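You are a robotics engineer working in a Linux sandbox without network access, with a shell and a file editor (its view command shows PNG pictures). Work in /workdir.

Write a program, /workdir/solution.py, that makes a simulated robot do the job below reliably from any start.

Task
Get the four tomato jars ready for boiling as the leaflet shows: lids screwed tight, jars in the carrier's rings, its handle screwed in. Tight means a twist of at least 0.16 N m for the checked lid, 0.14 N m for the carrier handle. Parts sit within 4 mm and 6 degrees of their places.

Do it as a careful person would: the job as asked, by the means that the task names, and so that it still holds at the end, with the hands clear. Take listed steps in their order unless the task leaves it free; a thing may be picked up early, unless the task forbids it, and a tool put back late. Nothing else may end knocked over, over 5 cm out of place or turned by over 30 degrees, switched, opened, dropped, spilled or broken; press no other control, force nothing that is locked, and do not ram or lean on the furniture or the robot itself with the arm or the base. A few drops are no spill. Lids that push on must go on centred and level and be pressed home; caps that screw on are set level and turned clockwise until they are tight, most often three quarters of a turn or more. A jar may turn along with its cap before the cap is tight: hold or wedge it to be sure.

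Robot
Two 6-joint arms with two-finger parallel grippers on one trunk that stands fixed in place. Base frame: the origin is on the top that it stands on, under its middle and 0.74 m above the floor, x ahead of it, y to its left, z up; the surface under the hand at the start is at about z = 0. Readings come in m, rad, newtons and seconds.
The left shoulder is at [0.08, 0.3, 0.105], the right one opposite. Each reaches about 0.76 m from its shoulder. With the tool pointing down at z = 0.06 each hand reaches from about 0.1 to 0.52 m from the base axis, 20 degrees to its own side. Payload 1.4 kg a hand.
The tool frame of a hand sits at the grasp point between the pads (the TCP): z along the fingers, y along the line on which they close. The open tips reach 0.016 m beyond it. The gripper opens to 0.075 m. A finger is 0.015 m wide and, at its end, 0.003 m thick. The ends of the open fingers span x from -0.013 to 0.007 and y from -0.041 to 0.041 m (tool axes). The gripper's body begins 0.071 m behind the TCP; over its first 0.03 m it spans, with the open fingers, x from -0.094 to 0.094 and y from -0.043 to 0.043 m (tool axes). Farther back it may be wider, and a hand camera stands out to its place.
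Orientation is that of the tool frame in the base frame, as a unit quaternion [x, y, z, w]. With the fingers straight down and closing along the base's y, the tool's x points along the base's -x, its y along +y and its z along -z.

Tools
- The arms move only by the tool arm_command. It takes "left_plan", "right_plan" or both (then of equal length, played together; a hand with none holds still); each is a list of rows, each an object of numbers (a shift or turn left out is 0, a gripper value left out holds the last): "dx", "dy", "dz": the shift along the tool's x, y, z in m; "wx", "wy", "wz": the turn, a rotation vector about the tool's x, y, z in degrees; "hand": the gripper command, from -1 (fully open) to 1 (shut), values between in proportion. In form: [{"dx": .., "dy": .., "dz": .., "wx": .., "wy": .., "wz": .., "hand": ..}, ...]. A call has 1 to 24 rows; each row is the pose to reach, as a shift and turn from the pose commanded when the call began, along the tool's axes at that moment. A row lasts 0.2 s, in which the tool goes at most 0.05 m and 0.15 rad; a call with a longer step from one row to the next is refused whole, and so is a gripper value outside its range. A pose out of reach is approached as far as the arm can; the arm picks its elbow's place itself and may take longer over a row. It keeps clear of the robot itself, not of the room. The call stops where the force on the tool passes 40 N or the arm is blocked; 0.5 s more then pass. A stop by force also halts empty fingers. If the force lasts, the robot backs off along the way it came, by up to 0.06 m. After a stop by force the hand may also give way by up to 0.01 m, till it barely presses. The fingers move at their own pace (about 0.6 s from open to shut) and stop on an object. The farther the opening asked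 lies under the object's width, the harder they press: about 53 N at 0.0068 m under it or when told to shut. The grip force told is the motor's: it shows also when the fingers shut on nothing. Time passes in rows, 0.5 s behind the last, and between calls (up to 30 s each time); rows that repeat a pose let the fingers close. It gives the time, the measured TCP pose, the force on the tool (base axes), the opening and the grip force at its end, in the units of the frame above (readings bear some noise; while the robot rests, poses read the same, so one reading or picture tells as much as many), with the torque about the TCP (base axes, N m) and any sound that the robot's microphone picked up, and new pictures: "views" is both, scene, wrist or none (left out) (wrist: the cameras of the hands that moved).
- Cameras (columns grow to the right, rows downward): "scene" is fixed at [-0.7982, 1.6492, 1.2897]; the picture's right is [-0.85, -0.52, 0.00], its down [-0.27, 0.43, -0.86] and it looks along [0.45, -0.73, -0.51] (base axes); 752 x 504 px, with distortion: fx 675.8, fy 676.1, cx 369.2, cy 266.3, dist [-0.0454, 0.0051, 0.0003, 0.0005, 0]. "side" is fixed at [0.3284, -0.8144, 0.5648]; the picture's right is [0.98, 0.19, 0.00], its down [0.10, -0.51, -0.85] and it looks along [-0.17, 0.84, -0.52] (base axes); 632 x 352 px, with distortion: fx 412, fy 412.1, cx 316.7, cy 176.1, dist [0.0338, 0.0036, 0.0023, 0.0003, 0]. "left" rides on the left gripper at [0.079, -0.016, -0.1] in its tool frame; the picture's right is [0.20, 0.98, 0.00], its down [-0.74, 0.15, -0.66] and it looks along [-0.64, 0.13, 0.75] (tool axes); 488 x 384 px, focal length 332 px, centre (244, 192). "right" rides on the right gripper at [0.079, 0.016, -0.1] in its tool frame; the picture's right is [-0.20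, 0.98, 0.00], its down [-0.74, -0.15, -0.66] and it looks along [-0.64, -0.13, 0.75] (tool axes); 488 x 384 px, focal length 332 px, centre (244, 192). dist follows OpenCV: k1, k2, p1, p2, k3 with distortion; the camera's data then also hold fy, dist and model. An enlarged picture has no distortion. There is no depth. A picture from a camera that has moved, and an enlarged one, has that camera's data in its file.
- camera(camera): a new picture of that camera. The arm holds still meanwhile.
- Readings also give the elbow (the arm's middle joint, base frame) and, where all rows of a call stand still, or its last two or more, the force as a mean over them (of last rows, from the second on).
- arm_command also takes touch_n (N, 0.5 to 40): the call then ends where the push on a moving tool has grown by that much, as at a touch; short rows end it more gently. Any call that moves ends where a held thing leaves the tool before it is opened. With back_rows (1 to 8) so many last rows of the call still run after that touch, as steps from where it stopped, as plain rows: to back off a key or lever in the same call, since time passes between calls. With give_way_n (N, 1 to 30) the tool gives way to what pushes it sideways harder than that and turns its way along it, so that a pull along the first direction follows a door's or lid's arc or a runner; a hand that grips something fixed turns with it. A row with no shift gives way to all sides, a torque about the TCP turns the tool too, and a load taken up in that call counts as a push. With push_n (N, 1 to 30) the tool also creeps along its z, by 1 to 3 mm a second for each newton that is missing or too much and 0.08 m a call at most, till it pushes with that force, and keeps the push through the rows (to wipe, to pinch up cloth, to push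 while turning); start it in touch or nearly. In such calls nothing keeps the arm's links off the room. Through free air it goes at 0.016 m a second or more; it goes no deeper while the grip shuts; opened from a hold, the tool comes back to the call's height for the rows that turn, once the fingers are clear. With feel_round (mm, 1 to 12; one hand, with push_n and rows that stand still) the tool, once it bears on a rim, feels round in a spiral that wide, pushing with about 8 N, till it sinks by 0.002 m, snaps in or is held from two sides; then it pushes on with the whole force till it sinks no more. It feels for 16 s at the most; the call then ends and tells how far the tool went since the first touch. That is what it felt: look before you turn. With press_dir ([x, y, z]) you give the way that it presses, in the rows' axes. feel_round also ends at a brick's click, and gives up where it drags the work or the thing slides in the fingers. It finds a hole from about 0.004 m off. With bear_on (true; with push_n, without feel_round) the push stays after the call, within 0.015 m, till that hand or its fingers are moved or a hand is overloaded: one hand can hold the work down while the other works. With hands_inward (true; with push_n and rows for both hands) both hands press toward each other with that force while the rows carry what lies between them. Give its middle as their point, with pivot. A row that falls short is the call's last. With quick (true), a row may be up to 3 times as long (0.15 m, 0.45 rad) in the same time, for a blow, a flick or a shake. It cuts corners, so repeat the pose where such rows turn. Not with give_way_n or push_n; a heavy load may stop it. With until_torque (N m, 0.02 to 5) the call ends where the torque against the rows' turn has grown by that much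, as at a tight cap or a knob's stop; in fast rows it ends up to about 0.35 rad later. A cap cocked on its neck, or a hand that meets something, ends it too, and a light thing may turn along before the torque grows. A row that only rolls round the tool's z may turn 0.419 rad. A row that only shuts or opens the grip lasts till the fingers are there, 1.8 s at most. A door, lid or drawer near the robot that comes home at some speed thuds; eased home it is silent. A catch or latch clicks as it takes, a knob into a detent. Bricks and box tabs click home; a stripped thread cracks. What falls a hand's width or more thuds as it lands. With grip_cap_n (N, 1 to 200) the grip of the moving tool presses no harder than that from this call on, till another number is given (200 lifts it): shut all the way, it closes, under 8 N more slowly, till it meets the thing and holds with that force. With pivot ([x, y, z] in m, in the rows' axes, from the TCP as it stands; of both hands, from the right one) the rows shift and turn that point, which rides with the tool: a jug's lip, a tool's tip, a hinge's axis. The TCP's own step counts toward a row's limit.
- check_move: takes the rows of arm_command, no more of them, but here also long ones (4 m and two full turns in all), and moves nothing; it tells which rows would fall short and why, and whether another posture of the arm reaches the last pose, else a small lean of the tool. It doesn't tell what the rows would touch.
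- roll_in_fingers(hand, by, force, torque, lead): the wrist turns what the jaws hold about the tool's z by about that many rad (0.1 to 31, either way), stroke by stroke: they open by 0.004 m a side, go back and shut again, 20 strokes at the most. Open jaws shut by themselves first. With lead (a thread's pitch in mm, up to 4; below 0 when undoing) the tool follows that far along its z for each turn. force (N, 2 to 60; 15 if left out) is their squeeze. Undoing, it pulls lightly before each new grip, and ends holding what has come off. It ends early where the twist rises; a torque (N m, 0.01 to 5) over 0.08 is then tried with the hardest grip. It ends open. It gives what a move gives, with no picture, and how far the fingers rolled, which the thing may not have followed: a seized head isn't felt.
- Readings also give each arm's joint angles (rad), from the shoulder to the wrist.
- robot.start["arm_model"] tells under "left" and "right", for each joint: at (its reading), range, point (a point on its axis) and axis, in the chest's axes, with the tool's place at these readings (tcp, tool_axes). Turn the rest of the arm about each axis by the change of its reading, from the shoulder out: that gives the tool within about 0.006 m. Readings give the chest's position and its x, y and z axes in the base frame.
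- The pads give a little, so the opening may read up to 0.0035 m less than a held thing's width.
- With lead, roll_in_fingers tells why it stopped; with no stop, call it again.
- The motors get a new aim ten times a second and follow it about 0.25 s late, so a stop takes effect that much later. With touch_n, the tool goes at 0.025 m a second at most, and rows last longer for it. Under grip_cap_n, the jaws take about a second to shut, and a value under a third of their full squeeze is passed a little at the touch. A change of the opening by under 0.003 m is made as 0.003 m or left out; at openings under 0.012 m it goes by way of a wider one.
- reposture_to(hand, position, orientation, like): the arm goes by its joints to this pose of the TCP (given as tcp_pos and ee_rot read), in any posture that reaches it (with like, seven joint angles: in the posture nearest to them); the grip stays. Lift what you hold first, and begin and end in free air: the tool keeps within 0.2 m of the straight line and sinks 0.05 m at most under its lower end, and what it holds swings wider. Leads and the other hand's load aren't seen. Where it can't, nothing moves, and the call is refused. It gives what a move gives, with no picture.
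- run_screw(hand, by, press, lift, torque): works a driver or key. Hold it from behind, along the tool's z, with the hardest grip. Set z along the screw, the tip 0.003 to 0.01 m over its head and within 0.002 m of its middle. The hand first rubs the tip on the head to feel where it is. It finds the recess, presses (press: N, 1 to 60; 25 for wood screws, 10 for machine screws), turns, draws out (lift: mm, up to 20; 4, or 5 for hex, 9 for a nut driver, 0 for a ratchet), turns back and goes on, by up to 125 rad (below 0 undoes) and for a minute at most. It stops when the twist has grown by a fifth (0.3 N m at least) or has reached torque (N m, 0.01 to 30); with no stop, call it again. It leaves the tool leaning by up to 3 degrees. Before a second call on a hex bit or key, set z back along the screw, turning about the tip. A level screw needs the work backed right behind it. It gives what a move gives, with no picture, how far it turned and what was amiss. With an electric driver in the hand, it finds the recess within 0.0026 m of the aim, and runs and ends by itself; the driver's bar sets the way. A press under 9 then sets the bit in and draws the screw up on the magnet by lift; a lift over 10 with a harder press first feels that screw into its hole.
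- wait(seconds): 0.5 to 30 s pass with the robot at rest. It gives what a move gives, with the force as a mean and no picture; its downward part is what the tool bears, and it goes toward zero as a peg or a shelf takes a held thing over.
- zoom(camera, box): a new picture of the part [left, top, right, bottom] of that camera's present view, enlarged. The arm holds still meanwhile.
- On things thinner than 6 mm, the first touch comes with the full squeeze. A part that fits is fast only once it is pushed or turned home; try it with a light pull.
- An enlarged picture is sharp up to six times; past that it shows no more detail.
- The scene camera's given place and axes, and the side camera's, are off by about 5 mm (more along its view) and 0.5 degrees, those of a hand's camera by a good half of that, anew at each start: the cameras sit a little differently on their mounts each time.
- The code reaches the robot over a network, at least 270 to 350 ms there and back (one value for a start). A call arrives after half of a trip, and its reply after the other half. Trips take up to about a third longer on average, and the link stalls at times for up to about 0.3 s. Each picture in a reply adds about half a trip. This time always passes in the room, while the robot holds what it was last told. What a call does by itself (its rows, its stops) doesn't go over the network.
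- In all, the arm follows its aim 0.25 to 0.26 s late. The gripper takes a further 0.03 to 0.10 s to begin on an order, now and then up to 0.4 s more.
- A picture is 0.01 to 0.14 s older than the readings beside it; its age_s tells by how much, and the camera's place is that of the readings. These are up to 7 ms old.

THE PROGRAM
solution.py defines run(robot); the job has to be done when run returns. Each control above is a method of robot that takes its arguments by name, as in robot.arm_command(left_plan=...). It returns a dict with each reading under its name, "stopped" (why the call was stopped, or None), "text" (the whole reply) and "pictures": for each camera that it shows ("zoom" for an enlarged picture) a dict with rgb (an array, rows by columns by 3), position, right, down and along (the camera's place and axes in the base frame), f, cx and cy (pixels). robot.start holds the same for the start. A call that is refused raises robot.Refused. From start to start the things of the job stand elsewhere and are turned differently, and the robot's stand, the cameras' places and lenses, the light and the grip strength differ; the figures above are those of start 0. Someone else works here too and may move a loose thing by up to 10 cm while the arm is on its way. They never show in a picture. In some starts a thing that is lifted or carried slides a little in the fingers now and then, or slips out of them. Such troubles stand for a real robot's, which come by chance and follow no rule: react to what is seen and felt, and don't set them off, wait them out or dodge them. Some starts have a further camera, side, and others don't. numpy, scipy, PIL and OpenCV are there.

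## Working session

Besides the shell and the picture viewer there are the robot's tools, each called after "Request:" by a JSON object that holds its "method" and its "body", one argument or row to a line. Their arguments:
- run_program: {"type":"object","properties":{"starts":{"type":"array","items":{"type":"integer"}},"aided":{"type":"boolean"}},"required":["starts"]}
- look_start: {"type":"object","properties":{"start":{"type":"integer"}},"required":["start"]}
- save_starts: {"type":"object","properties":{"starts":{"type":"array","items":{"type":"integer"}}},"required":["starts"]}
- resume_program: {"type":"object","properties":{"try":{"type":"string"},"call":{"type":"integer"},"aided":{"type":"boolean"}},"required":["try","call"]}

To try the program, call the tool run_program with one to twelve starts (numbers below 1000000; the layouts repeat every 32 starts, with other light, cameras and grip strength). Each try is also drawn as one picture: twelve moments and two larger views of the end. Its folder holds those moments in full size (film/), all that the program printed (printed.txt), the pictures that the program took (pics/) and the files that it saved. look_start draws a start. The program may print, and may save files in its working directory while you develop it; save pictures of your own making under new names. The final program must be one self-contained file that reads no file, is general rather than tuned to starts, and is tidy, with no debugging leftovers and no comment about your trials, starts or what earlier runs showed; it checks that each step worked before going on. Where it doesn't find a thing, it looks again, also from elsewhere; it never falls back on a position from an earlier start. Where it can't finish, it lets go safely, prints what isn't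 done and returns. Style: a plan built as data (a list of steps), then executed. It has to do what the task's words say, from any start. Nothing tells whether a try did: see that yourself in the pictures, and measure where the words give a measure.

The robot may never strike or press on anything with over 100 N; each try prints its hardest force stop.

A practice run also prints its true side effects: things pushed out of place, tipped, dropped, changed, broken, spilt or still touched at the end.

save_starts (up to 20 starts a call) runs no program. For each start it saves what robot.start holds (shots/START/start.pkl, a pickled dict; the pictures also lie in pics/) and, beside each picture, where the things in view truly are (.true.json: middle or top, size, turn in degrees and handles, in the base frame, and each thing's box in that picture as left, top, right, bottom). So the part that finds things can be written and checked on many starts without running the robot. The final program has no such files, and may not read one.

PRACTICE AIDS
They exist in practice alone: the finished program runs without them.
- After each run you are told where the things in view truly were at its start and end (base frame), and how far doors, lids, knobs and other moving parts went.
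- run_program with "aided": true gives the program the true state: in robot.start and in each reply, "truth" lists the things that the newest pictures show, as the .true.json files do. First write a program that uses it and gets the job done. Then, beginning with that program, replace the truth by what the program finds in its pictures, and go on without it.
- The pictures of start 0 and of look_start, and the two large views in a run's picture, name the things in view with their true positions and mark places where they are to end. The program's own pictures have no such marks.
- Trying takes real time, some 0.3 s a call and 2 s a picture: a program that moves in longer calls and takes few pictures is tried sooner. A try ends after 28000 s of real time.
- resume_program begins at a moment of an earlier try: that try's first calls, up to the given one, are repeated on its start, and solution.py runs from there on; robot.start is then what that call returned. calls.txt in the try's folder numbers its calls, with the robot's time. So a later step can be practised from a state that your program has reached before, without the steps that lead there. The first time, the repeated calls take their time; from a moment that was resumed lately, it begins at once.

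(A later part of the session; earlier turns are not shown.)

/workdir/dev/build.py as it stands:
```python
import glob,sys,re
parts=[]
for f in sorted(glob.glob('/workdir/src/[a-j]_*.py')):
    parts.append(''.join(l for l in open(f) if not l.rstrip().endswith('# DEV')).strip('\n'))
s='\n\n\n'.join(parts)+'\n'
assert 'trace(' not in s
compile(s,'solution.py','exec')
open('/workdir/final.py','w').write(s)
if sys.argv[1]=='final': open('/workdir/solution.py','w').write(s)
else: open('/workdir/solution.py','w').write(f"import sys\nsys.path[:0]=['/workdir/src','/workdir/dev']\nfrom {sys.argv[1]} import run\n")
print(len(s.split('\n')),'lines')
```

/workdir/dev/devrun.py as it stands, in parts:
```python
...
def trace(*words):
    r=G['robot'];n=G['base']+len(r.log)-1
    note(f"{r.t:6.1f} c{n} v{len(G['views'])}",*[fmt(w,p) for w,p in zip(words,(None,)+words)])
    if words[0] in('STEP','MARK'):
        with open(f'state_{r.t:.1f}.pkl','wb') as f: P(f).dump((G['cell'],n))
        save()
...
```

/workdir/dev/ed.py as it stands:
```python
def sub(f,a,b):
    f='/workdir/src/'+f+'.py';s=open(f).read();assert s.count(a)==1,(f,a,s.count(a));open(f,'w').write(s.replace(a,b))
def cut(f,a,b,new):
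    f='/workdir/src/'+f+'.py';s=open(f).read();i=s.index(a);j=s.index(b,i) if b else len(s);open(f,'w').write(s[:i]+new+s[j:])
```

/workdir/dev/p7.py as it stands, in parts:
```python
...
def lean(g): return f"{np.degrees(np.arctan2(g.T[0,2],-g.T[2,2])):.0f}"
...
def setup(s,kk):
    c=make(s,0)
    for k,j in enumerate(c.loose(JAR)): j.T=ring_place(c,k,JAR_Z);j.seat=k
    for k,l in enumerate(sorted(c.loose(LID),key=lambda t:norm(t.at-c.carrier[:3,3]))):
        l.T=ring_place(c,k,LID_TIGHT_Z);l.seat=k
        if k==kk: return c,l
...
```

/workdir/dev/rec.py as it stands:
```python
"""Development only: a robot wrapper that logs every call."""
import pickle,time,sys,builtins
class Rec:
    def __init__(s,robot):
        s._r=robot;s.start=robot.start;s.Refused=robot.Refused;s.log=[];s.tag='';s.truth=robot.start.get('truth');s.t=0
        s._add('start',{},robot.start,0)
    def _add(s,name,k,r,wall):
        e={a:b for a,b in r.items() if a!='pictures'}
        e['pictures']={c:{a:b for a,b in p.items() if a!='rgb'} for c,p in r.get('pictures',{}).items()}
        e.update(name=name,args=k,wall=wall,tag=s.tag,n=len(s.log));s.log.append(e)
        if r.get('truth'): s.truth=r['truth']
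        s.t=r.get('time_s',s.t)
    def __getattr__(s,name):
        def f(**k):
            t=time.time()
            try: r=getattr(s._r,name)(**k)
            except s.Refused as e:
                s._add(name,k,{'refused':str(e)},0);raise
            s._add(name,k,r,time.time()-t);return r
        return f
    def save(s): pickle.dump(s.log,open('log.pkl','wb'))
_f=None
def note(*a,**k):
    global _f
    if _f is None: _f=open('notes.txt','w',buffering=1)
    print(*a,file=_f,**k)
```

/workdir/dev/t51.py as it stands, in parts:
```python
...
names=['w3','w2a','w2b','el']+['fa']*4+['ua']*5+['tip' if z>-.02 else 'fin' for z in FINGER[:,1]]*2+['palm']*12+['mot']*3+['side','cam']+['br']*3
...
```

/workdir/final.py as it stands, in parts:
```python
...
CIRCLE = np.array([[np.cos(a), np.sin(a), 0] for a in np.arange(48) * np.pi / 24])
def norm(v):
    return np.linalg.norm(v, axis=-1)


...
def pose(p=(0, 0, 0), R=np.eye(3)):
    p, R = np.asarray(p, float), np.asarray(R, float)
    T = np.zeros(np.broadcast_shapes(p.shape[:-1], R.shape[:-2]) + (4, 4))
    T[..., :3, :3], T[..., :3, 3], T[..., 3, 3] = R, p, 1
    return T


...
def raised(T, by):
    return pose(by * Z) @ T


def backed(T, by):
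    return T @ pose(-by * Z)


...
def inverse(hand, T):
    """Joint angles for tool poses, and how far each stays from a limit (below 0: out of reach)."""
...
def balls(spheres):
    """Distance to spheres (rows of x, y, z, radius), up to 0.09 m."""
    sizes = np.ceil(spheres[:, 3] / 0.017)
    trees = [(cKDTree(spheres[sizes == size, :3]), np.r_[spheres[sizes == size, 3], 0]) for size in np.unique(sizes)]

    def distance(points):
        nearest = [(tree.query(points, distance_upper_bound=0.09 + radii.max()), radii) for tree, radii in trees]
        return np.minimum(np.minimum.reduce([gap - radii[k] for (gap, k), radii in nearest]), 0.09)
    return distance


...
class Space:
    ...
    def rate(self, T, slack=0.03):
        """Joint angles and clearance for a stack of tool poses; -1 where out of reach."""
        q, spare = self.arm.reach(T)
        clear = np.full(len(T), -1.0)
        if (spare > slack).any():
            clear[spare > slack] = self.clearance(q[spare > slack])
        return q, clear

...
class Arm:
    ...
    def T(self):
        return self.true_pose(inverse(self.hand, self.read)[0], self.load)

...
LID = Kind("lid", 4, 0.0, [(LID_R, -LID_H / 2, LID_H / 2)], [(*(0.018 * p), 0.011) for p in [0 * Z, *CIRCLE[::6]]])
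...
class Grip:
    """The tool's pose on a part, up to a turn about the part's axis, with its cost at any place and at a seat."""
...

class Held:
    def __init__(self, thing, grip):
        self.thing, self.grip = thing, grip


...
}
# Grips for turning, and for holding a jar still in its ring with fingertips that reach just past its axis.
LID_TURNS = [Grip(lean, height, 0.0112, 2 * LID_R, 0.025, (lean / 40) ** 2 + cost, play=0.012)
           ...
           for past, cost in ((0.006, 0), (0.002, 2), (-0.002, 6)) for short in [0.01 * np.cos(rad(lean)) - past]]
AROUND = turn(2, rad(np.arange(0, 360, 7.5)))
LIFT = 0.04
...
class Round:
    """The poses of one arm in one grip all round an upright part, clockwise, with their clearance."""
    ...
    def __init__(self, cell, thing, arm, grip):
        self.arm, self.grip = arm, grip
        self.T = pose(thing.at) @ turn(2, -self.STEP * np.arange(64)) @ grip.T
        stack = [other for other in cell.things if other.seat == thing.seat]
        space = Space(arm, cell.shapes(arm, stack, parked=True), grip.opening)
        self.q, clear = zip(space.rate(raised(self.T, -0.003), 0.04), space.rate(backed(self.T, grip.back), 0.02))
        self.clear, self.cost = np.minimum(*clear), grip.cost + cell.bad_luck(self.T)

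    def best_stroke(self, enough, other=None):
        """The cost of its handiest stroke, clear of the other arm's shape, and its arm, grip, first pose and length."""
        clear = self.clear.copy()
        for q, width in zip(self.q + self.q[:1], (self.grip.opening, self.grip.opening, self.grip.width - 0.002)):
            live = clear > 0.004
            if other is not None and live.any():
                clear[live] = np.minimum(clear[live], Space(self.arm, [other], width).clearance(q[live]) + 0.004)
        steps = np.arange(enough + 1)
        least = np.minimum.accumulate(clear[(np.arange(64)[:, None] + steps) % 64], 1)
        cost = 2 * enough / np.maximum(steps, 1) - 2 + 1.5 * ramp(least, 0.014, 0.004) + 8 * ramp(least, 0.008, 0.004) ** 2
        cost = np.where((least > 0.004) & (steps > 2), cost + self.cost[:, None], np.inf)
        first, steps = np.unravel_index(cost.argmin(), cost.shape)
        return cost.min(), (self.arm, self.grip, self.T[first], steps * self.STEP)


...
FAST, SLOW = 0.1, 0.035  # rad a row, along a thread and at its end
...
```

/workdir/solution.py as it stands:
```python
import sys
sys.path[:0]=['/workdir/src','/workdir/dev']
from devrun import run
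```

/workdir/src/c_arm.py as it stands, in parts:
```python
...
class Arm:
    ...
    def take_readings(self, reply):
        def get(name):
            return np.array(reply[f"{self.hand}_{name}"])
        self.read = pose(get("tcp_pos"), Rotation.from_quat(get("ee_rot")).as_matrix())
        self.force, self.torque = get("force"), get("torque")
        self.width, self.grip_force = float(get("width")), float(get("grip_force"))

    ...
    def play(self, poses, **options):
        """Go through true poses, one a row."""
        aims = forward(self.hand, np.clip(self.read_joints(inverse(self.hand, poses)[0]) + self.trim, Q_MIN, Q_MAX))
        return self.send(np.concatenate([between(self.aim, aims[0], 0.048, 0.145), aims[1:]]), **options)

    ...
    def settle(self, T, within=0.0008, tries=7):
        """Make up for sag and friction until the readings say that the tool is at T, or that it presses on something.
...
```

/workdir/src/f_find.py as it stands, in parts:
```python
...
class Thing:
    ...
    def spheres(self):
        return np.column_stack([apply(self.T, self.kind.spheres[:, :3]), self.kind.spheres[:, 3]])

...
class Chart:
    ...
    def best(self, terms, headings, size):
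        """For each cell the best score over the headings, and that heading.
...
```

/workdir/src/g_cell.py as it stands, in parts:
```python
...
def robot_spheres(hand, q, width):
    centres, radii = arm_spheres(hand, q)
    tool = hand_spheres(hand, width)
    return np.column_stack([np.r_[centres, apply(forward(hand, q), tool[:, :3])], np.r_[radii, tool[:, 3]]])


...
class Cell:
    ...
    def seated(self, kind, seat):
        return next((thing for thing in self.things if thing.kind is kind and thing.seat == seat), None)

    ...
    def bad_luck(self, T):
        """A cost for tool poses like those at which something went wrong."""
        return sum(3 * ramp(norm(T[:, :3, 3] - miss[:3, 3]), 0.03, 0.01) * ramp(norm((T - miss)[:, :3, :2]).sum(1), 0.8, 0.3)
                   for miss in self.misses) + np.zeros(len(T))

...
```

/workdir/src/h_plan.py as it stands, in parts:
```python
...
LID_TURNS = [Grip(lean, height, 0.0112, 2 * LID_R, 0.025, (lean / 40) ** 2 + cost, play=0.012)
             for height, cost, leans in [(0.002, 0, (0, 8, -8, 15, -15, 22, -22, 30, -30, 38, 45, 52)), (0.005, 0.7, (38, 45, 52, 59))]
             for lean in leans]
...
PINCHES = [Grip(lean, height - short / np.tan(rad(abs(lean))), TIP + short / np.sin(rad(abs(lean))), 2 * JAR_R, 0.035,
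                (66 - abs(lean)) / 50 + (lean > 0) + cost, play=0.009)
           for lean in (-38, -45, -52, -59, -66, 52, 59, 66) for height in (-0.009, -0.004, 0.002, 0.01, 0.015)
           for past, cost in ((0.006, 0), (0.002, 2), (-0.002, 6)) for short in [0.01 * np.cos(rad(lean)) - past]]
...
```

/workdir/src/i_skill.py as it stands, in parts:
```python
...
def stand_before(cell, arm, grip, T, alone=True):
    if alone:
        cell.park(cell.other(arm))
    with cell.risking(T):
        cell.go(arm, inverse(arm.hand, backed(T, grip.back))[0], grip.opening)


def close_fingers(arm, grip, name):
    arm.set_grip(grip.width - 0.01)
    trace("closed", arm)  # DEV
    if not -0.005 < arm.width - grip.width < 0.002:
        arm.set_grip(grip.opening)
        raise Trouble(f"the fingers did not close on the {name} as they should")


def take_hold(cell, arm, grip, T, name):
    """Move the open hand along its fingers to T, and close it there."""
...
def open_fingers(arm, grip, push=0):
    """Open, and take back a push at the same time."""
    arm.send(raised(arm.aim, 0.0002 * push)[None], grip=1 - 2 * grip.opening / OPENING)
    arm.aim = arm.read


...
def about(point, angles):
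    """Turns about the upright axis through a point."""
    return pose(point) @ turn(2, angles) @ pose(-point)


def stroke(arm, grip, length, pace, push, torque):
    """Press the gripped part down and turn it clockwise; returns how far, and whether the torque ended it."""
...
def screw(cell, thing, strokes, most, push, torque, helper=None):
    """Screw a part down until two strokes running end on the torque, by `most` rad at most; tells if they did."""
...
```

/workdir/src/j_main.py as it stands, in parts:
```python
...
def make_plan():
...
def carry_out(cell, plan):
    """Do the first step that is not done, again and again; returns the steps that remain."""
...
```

```bash
cd /workdir/dev && cat > x10.py <<'EOF'
from devrun import *
_put=i_skill.put_home
def put(cell,arm,T,rim):
    r=(0.002+0.003*cell.rng.uniform()) if arm.held.thing.kind is LID else 0.005*(cell.rng.uniform()<.35)
    trace('offset',round(r*1e3,1));_put(cell,arm,pose(r*CIRCLE[cell.rng.integers(48)])@T,rim)
j_main.put_home=put
def ladder(cell, thing, strokes, most, push, torque, helper=None):
    if not helper: return i_skill.screw(cell, thing, strokes, most, push, torque, helper)
    arm, grip, first, length = strokes
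    trace("strokes", arm.hand, round(float(np.degrees(np.arctan2(grip.T[0, 2], -grip.T[2, 2])))), round(float(np.degrees(length))))
    stand_before(cell, arm, grip, first, not helper)
    take_hold(cell, arm, grip, first, thing.kind.name)
    for torque in (.3,.3,.3,.45,.45,.6,.8,1.1,1.5,2.2):
        turned, stopped = stroke(arm, grip, length, SLOW, push, torque)
        trace('LAD',torque,arm.reply['text'],helper)
        open_fingers(arm, grip, push);helper.take_readings(arm.reply)
        if helper.width<.048: break
        arm.play(about(thing.at, np.linspace(-turned, 0, int(abs(turned) / 0.135) + 2)) @ first)
        arm.settle(first, 0.001)
        close_fingers(arm, grip, thing.kind.name)
    raise SystemError
j_main.screw=ladder;j_main.TRIES=2
@runner
def run(cell):
    p=make_plan();k=int(os.getcwd().split('start')[-1])%2
    carry_out(cell,p[:5]+p[5:17:3]+p[6+3*k:8+3*k])
EOF
python3 build.py x10; sleep 500; cat /tmp/a.txt /tmp/b.txt
```

```text
2229 lines
3 l59:28/-45,48p8(5.4)d4.3 r38:34/-59,55p8(2.3)d5.1 l0:34/-59,55p8(1.0)d6.3 r38:34/-59,55p8(2.4)d5.1 43s
7 l38:28/-52,48p8(3.0)d3.9 l45:34/-52,43p8(2.7)d10.6 r59:17/-38,54p4(8.5)d2.9 r0:34/-59,55p8(1.0)d6.3 45s
8 l59:22/-45,48p8(6.6)d4.3 r52:34/-52,54p8(2.8)d6.8 l0:34/-59,55p8(1.0)d6.3 r52:34/-52,54p8(2.6)d6.8 43s
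0 l38:28/-52,48p8(3.0)d3.9 r38:34/-59,55p8(1.9)d5.1 r0:34/-59,55p8(1.0)d6.3 l0:34/-59,55p8(1.0)d6.3 33s
1 l38:22/-52,54p8(4.3)d3.9 r52:34/-52,54p8(2.6)d6.8 l0:34/-59,55p8(1.0)d6.3 r45:34/-52,43p8(2.7)d10.6 42s
2 l38:22/-52,54p8(5.0)d3.9 r52:34/-52,54p8(2.9)d6.8 r0:34/-59,55p8(1.0)d6.3 l0:34/-59,55p8(1.0)d6.3 41s
4 l-15:34/-52,43p8(2.5)d6.6 r45:34/-59,55p8(2.7)d10.4 l0:34/-59,55p8(1.0)d6.3 r45:34/-52,43p8(2.7)d10.6 41s
5 l52:34/-52,54p8(3.2)d6.8 l45:34/-52,54p8(3.2)d3.1 r38:34/-59,55p8(2.4)d5.1 r45:34/-59,55p8(1.8)d10.4 53s
6 l38:28/-52,48p8(3.0)d3.9 r0:34/-59,55p8(1.1)d6.3 r38:34/-59,55p8(2.4)d5.1 l0:34/-59,55p8(1.0)d6.3 37s
9 l38:28/-52,48p8(3.0)d3.9 r52:34/-52,54p8(2.7)d6.8 r0:34/-59,55p8(1.1)d6.3 l0:34/-59,55p8(1.0)d6.3 34s
10 l52:34/-52,54p8(2.7)d6.8 r0:34/-59,55p8(1.0)d6.3 r38:28/-52,48p8(3.0)d3.9 l0:34/-59,55p8(1.0)d6.3 31s
11 l38:28/-52,48p8(3.0)d3.9 r52:34/-52,54p8(2.6)d6.8 l0:34/-59,55p8(1.0)d6.3 l0:34/-59,55p8(1.1)d6.3 33s
12 l38:28/-52,48p8(3.0)d3.9 r38:28/-52,48p8(3.0)d3.9 l0:34/-59,55p8(1.0)d6.3 r45:34/-52,43p8(2.7)d10.6 39s
13 l-15:34/-52,43p8(2.5)d6.6 r52:34/-52,54p8(2.6)d6.8 l0:34/-59,55p8(1.0)d6.3 l-15:34/-59,49p8(1.5)d9.3 36s
16 l-15:22/-45,43p8(5.2)d5.3 r52:28/-52,54p8(3.0)d6.8 l0:34/-59,55p8(1.0)d6.3 l-8:34/-52,48p8(1.9)d5.5 35s
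19 l59:28/-38,43p8(6.4)d3.2 r0:34/-66,68p7(1.6)d5.4 l45:34/-52,48p8(3.0)d6.9 r-15:34/-52,48p8(2.0)d5.0 50s
20 l45:34/-52,43p8(3.0)d7.6 l52:34/-52,54p8(2.6)d6.8 r0:34/-66,68p7(1.4)d5.4 r52:22/66,57p1(15.6)d-2.1 66s
29 l-8:22/-52,48p8(2.8)d6.0 l52:22/66,57p1(15.6)d-2.1 r45:34/-59,55p8(1.9)d10.4 r45:34/-59,55p8(1.8)d10.4 65s
24 l-8:28/-59,55p8(1.6)d6.1 r38:34/-59,55p8(2.6)d5.1 l52:22/66,57p1(15.6)d-2.1 r45:34/-59,55p8(2.0)d10.4 65s
22 l0:34/-66,68p7(1.5)d5.4 l-15:34/-52,48p8(2.0)d5.0 r38:28/-52,48p8(3.0)d3.9 r38:34/-52,43p-0(8.7)d6.6 67s
17 l52:34/-52,54p8(2.8)d6.8 r0:34/-59,55p8(1.3)d6.3 r0:28/-66,68p7(1.5)d6.2 r-15:34/-59,55p8(1.6)d6.9 49s
18 l0:28/-66,68p7(1.5)d6.2 l0:34/-59,55p8(1.4)d6.3 r52:34/-52,54p8(2.6)d6.8 r45:34/-59,55p8(2.2)d10.4 36s
21 l38:22/-52,54p8(4.7)d3.9 r52:34/-52,54p8(2.7)d6.8 r0:34/-59,55p8(1.0)d6.3 l0:34/-59,55p8(1.0)d6.3 44s
23 l52:28/-52,54p8(4.4)d6.8 r52:34/-52,54p8(2.8)d6.8 r0:34/-59,55p8(1.0)d6.3 l0:34/-59,55p8(1.0)d6.3 39s
[ 1.64  0.68  1.5   1.05  2.48 -1.46] [0.4] [0.03 0.11 0.14] [array([5.43]), array([5.43])]
25 l45:34/-52,43p8(2.7)d10.6 r45:34/-59,55p8(2.0)d10.4 l-8:34/-52,48p8(2.2)d5.5!h r45:34/-52,43p8(2.7)d10.6 59s
```

```bash
cd /workdir/dev && cat > p9.py <<'EOF'
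from p7 import *
from t51 import names
c,l=setup(*eval(sys.argv[1]));jar=c.seated(JAR,l.seat)
az=lambda T:np.degrees(np.arctan2(T[...,1,2],T[...,0,2]))
q=lambda a,T:inverse(a.hand,T)[0]
turns=[Round(c,l,a,g) for a in c.arms for g in LID_TURNS]
for r in turns: print('turn',r.arm.hand,lean(r.grip),np.degrees(np.arctan2(-r.T[:,1,0],-r.T[:,0,0]))[r.clear>.004][[0,-1]].round() if (r.clear>.004).any() else None,(r.clear>.004).sum())
for a in c.arms:
  for i,g in enumerate(PINCHES):
    if i%3 or i//3%5 not in(1,2): continue
    r=Round(c,jar,a,g);ks=np.nonzero(r.clear>.003)[0];o=[]
    for k in ks[::2]:
        B=robot_spheres(a.hand,q(a,r.T[k]),.054);best=(-1,)
        for t in turns:
            if t.arm is a: continue
            for T in t.T[t.clear>.004][::2]:
                A=robot_spheres(t.arm.hand,q(t.arm,T),.052);D=norm(A[:,None,:3]-B[:,:3])-A[:,None,3]-B[:,3]
                if D.min()>best[0]: ii,j=np.unravel_index(D.argmin(),D.shape);best=(D.min(),lean(t.grip),names[ii]+'-'+names[j])
        o.append('%.0f:%.0f %s'%(az(r.T[k]),best[0]*1e3,best[1:]))
    print(a.hand,lean(g),i//3%5,*o)
EOF
python3 p9.py "29,1" | tr -d "'"
```

```text
turn left 0 [-0.  6.] 44
turn left 8 [-0.  6.] 42
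turn left -8 [-0.  6.] 45
turn left 15 [-0.  6.] 40
turn left -15 [-0.  6.] 24
turn left 22 [-0.  6.] 38
turn left -22 [-129.   11.] 16
turn left 30 [-0.  6.] 36
turn left -30 [-141.  169.] 10
turn left 38 [-11.  23.] 28
turn left 45 [ -17. -118.] 19
turn left 52 [ -17. -118.] 19
turn left 38 [-11.  23.] 27
turn left 45 [ -17. -124.] 20
turn left 52 [ -17. -118.] 19
turn left 59 [ -17. -118.] 19
turn right 0 [-0.  6.] 43
turn right 8 [-0.  6.] 42
turn right -8 [ -6. 141.] 20
turn right 15 [-0.  6.] 37
turn right -15 [-17. 152.] 12
turn right 22 [-0.  6.] 34
turn right -22 [-17. 169.] 6
turn right 30 [-0.  6.] 33
turn right -30 [-163.  174.] 5
turn right 38 [-0.  6.] 26
turn right 45 [-6. 45.] 22
turn right 52 [-6. 51.] 19
turn right 38 [-0.  6.] 27
turn right 45 [-6. 45.] 21
turn right 52 [-6. 51.] 19
turn right 59 [141.  51.] 17
left -38 1
left -38 2
left -45 1
left -45 2
left -52 1
left -52 2
left -59 1
left -59 2
left -66 1
left -66 2
left 52 1
left 52 2
left 59 1
left 59 2
left 66 1
left 66 2
right -38 1
right -38 2
right -45 1
right -45 2
right -52 1
right -52 2
right -59 1
right -59 2
right -66 1
right -66 2
right 52 1 107:-3 (59, tip-fin) 96:-3 (59, tip-fin) 84:-3 (59, tip-fin) 73:-3 (59, tip-fin) 62:-3 (59, tip-fin) 51:-5 (59, tip-fin)
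right 52 2 107:-3 (52, fin-fin) 96:-3 (52, fin-fin) 84:-3 (52, fin-fin) 73:-3 (52, fin-fin) 62:-3 (52, fin-fin) 51:-3 (59, tip-fin)
right 59 1 90:-2 (59, tip-tip) 79:-2 (59, tip-tip) 67:-2 (59, tip-tip) 56:-2 (59, tip-tip)
right 59 2 107:-1 (52, tip-fin) 96:-1 (52, tip-fin) 84:-1 (-22, tip-fin) 73:-1 (-22, tip-tip) 62:-1 (-22, tip-fin) 51:-1 (52, tip-fin)
right 66 1
right 66 2
```

```bash
cd /workdir/dev && cat > /tmp/e2.py <<'EOF'
import sys;sys.path.insert(0,'/workdir/dev')
from ed import *
sub('b_space','sizes = np.ceil(spheres[:, 3] / 0.017)','sizes = np.digitize(spheres[:, 3], [0.005, 0.013, 0.025, 0.04, 0.053, 0.08])')
cut('h_plan','# Grips for turning','AROUND =','''# Grips for turning, and for holding a jar still in its ring.
LID_TURNS = [Grip(lean, height, 0.0112, 2 * LID_R, 0.025, (lean / 40) ** 2 + cost, play=0.012)
             for height, cost, leans in [(0.002, 0, (0, 8, -8, 15, -15, 22, -22, 30, -30, 38, 45, 52)), (0.005, 0.7, (38, 45, 52, 59))]
             for lean in leans] + [tip_grip(lean, -0.004, 0.004, 2 * LID_R, (lean / 40) ** 2 + 1.5) for lean in (45, 52, 59)]
KNOB_TURNS = [Grip(lean, 0.058, 0.004, 2 * KNOB_R, 0.03, (lean / 30) ** 2) for lean in (0, 10, 20, 30, 40, 50)]
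PINCHES = [tip_grip(lean, height, past, 2 * JAR_R, (66 - abs(lean)) / 50 + (lean > 0) + cost)
           for lean in (-38, -45, -52, -59, -66, 52, 59, 66) for height in (-0.009, -0.004, 0.002, 0.01, 0.015)
           for past, cost in ((0.006, 0), (0.002, 2), (-0.002, 6))]
''')
sub('h_plan','''class Held:
''','''def tip_grip(lean, height, past, width, cost):
    """A slanting grip with the fingertips at a height, and their foremost corners only so far past the part's axis."""
    short = 0.01 * np.cos(rad(lean)) - past
    return Grip(lean, height - short / np.tan(rad(abs(lean))), TIP + short / np.sin(rad(abs(lean))), width, 0.035, cost, play=0.009)


class Held:
''')
EOF
python3 /tmp/e2.py; pkill -f p3.py; (timeout 500 python3 p3.py "[29,7,3,8]" > /tmp/a.txt 2>&1 &  timeout 500 python3 p3.py "[20,24,22,19]" > /tmp/b.txt 2>&1; wait); cat /tmp/a.txt /tmp/b.txt
```

```text
29 l-8:22/-52,48p8(2.8)d6.0 l45:22/59,49p-4(12.2)d1.5 r45:34/-59,55p8(1.9)d10.4 r45:34/-59,55p8(1.8)d10.4 91s
7 l38:28/-52,48p8(3.0)d3.9 l45:34/-52,43p8(2.7)d10.6 r59:28/-38,48p4(7.7)d3.4 r0:34/-59,55p8(1.0)d6.3 56s
3 l59:28/-45,48p8(5.4)d4.3 r38:34/-59,55p8(2.3)d5.1 l0:34/-59,55p8(1.0)d6.3 r38:34/-59,55p8(2.4)d5.1 52s
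8 l59:22/-45,48p8(6.6)d4.3 r52:34/-52,54p8(2.8)d6.8 l0:34/-59,55p8(1.0)d6.3 r52:34/-52,54p8(2.6)d6.8 55s
routes 8 mean [0.15 3.12 0.22] max [0.5  4.   0.52]
20 l45:34/-52,43p8(3.0)d7.6 l52:34/-52,54p8(2.6)d6.8 r0:34/-66,68p7(1.4)d5.4 r45:22/59,49p-4(12.2)d1.5 88s
24 l-8:28/-59,55p8(1.6)d6.1 r38:34/-59,55p8(2.6)d5.1 l45:22/59,49p-4(12.2)d1.5 r45:34/-59,55p8(2.0)d10.4 89s
22 l0:34/-66,68p7(1.5)d5.4 l-15:34/-52,48p8(2.0)d5.0 r38:28/-52,48p8(3.0)d3.9 r38:34/-52,43p-0(8.7)d6.6 88s
19 l59:28/-38,43p8(6.4)d3.2 r0:34/-66,68p7(1.6)d5.4 l45:34/-52,48p8(3.0)d6.9 r-15:34/-52,48p8(2.0)d5.0 64s
routes 14 mean [0.26 3.21 0.24] max [1.19 4.   0.78]
```

```bash
cd /workdir/dev && cat > /tmp/e2.py <<'EOF'
import sys;sys.path.insert(0,'/workdir/dev')
from ed import *
sub('h_plan','''        self.q, clear = zip(space.rate(raised(self.T, -0.003), 0.04), space.rate(backed(self.T, grip.back), 0.02))
        self.clear, self.cost = np.minimum(*clear), grip.cost + cell.bad_luck(self.T)
''','''        q, clear = zip(space.rate(raised(self.T, -0.003), 0.04), space.rate(backed(self.T, grip.back), 0.02))
        self.clear, self.cost = np.minimum(*clear), grip.cost + cell.bad_luck(self.T)
        self.stages = [(inverse(arm.hand, self.T)[0], grip.width - 0.002), (q[0], grip.opening), (q[1], grip.opening)]
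''')
sub('h_plan','for q, width in zip(self.q + self.q[:1], (self.grip.opening, self.grip.opening, self.grip.width - 0.002)):','for q, width in self.stages:')
EOF
python3 /tmp/e2.py; sed -i '3,7d' p8.py; python3 p8.py "[(29,1),(22,3),(7,2)]"
```

```text
29 1 l45:22/59,h2,p2(12.2) pinch z [ 0.1  0.9 -0.5] turn z [ 0.1 -0.7 -0.7] 2tip-tip 3tip-tip 5tip-tip 7tip-tip 7tip-tip 5tip-tip 3tip-tip 2tip-tip
22 3 r38:34/-52,h0,p2(8.7) pinch z [-0.1 -0.8 -0.6] turn z [ 0.1  0.6 -0.8] 2fin-cam 7fin-cam 12fin-cam 17fin-cam 18palm-cam 14fin-cam 9fin-cam 5fin-cam
7 2 r59:28/-38,h1,p1(8.0) pinch z [-0.2 -0.6 -0.8] turn z [-0.1  0.9 -0.5] 2fin-cam 3fin-cam 5fin-cam 7fin-cam 9fin-cam 11fin-cam 13fin-cam 14tip-tip
```

```bash
cd /workdir/dev && python3 build.py x10 && python3 -c "
import sys;sys.path[:0]=['/workdir/src'];import x10" && python3 -m pyflakes /workdir/final.py 2>&1 | head
```

```text
2235 lines
python3.13: No module named pyflakes
```

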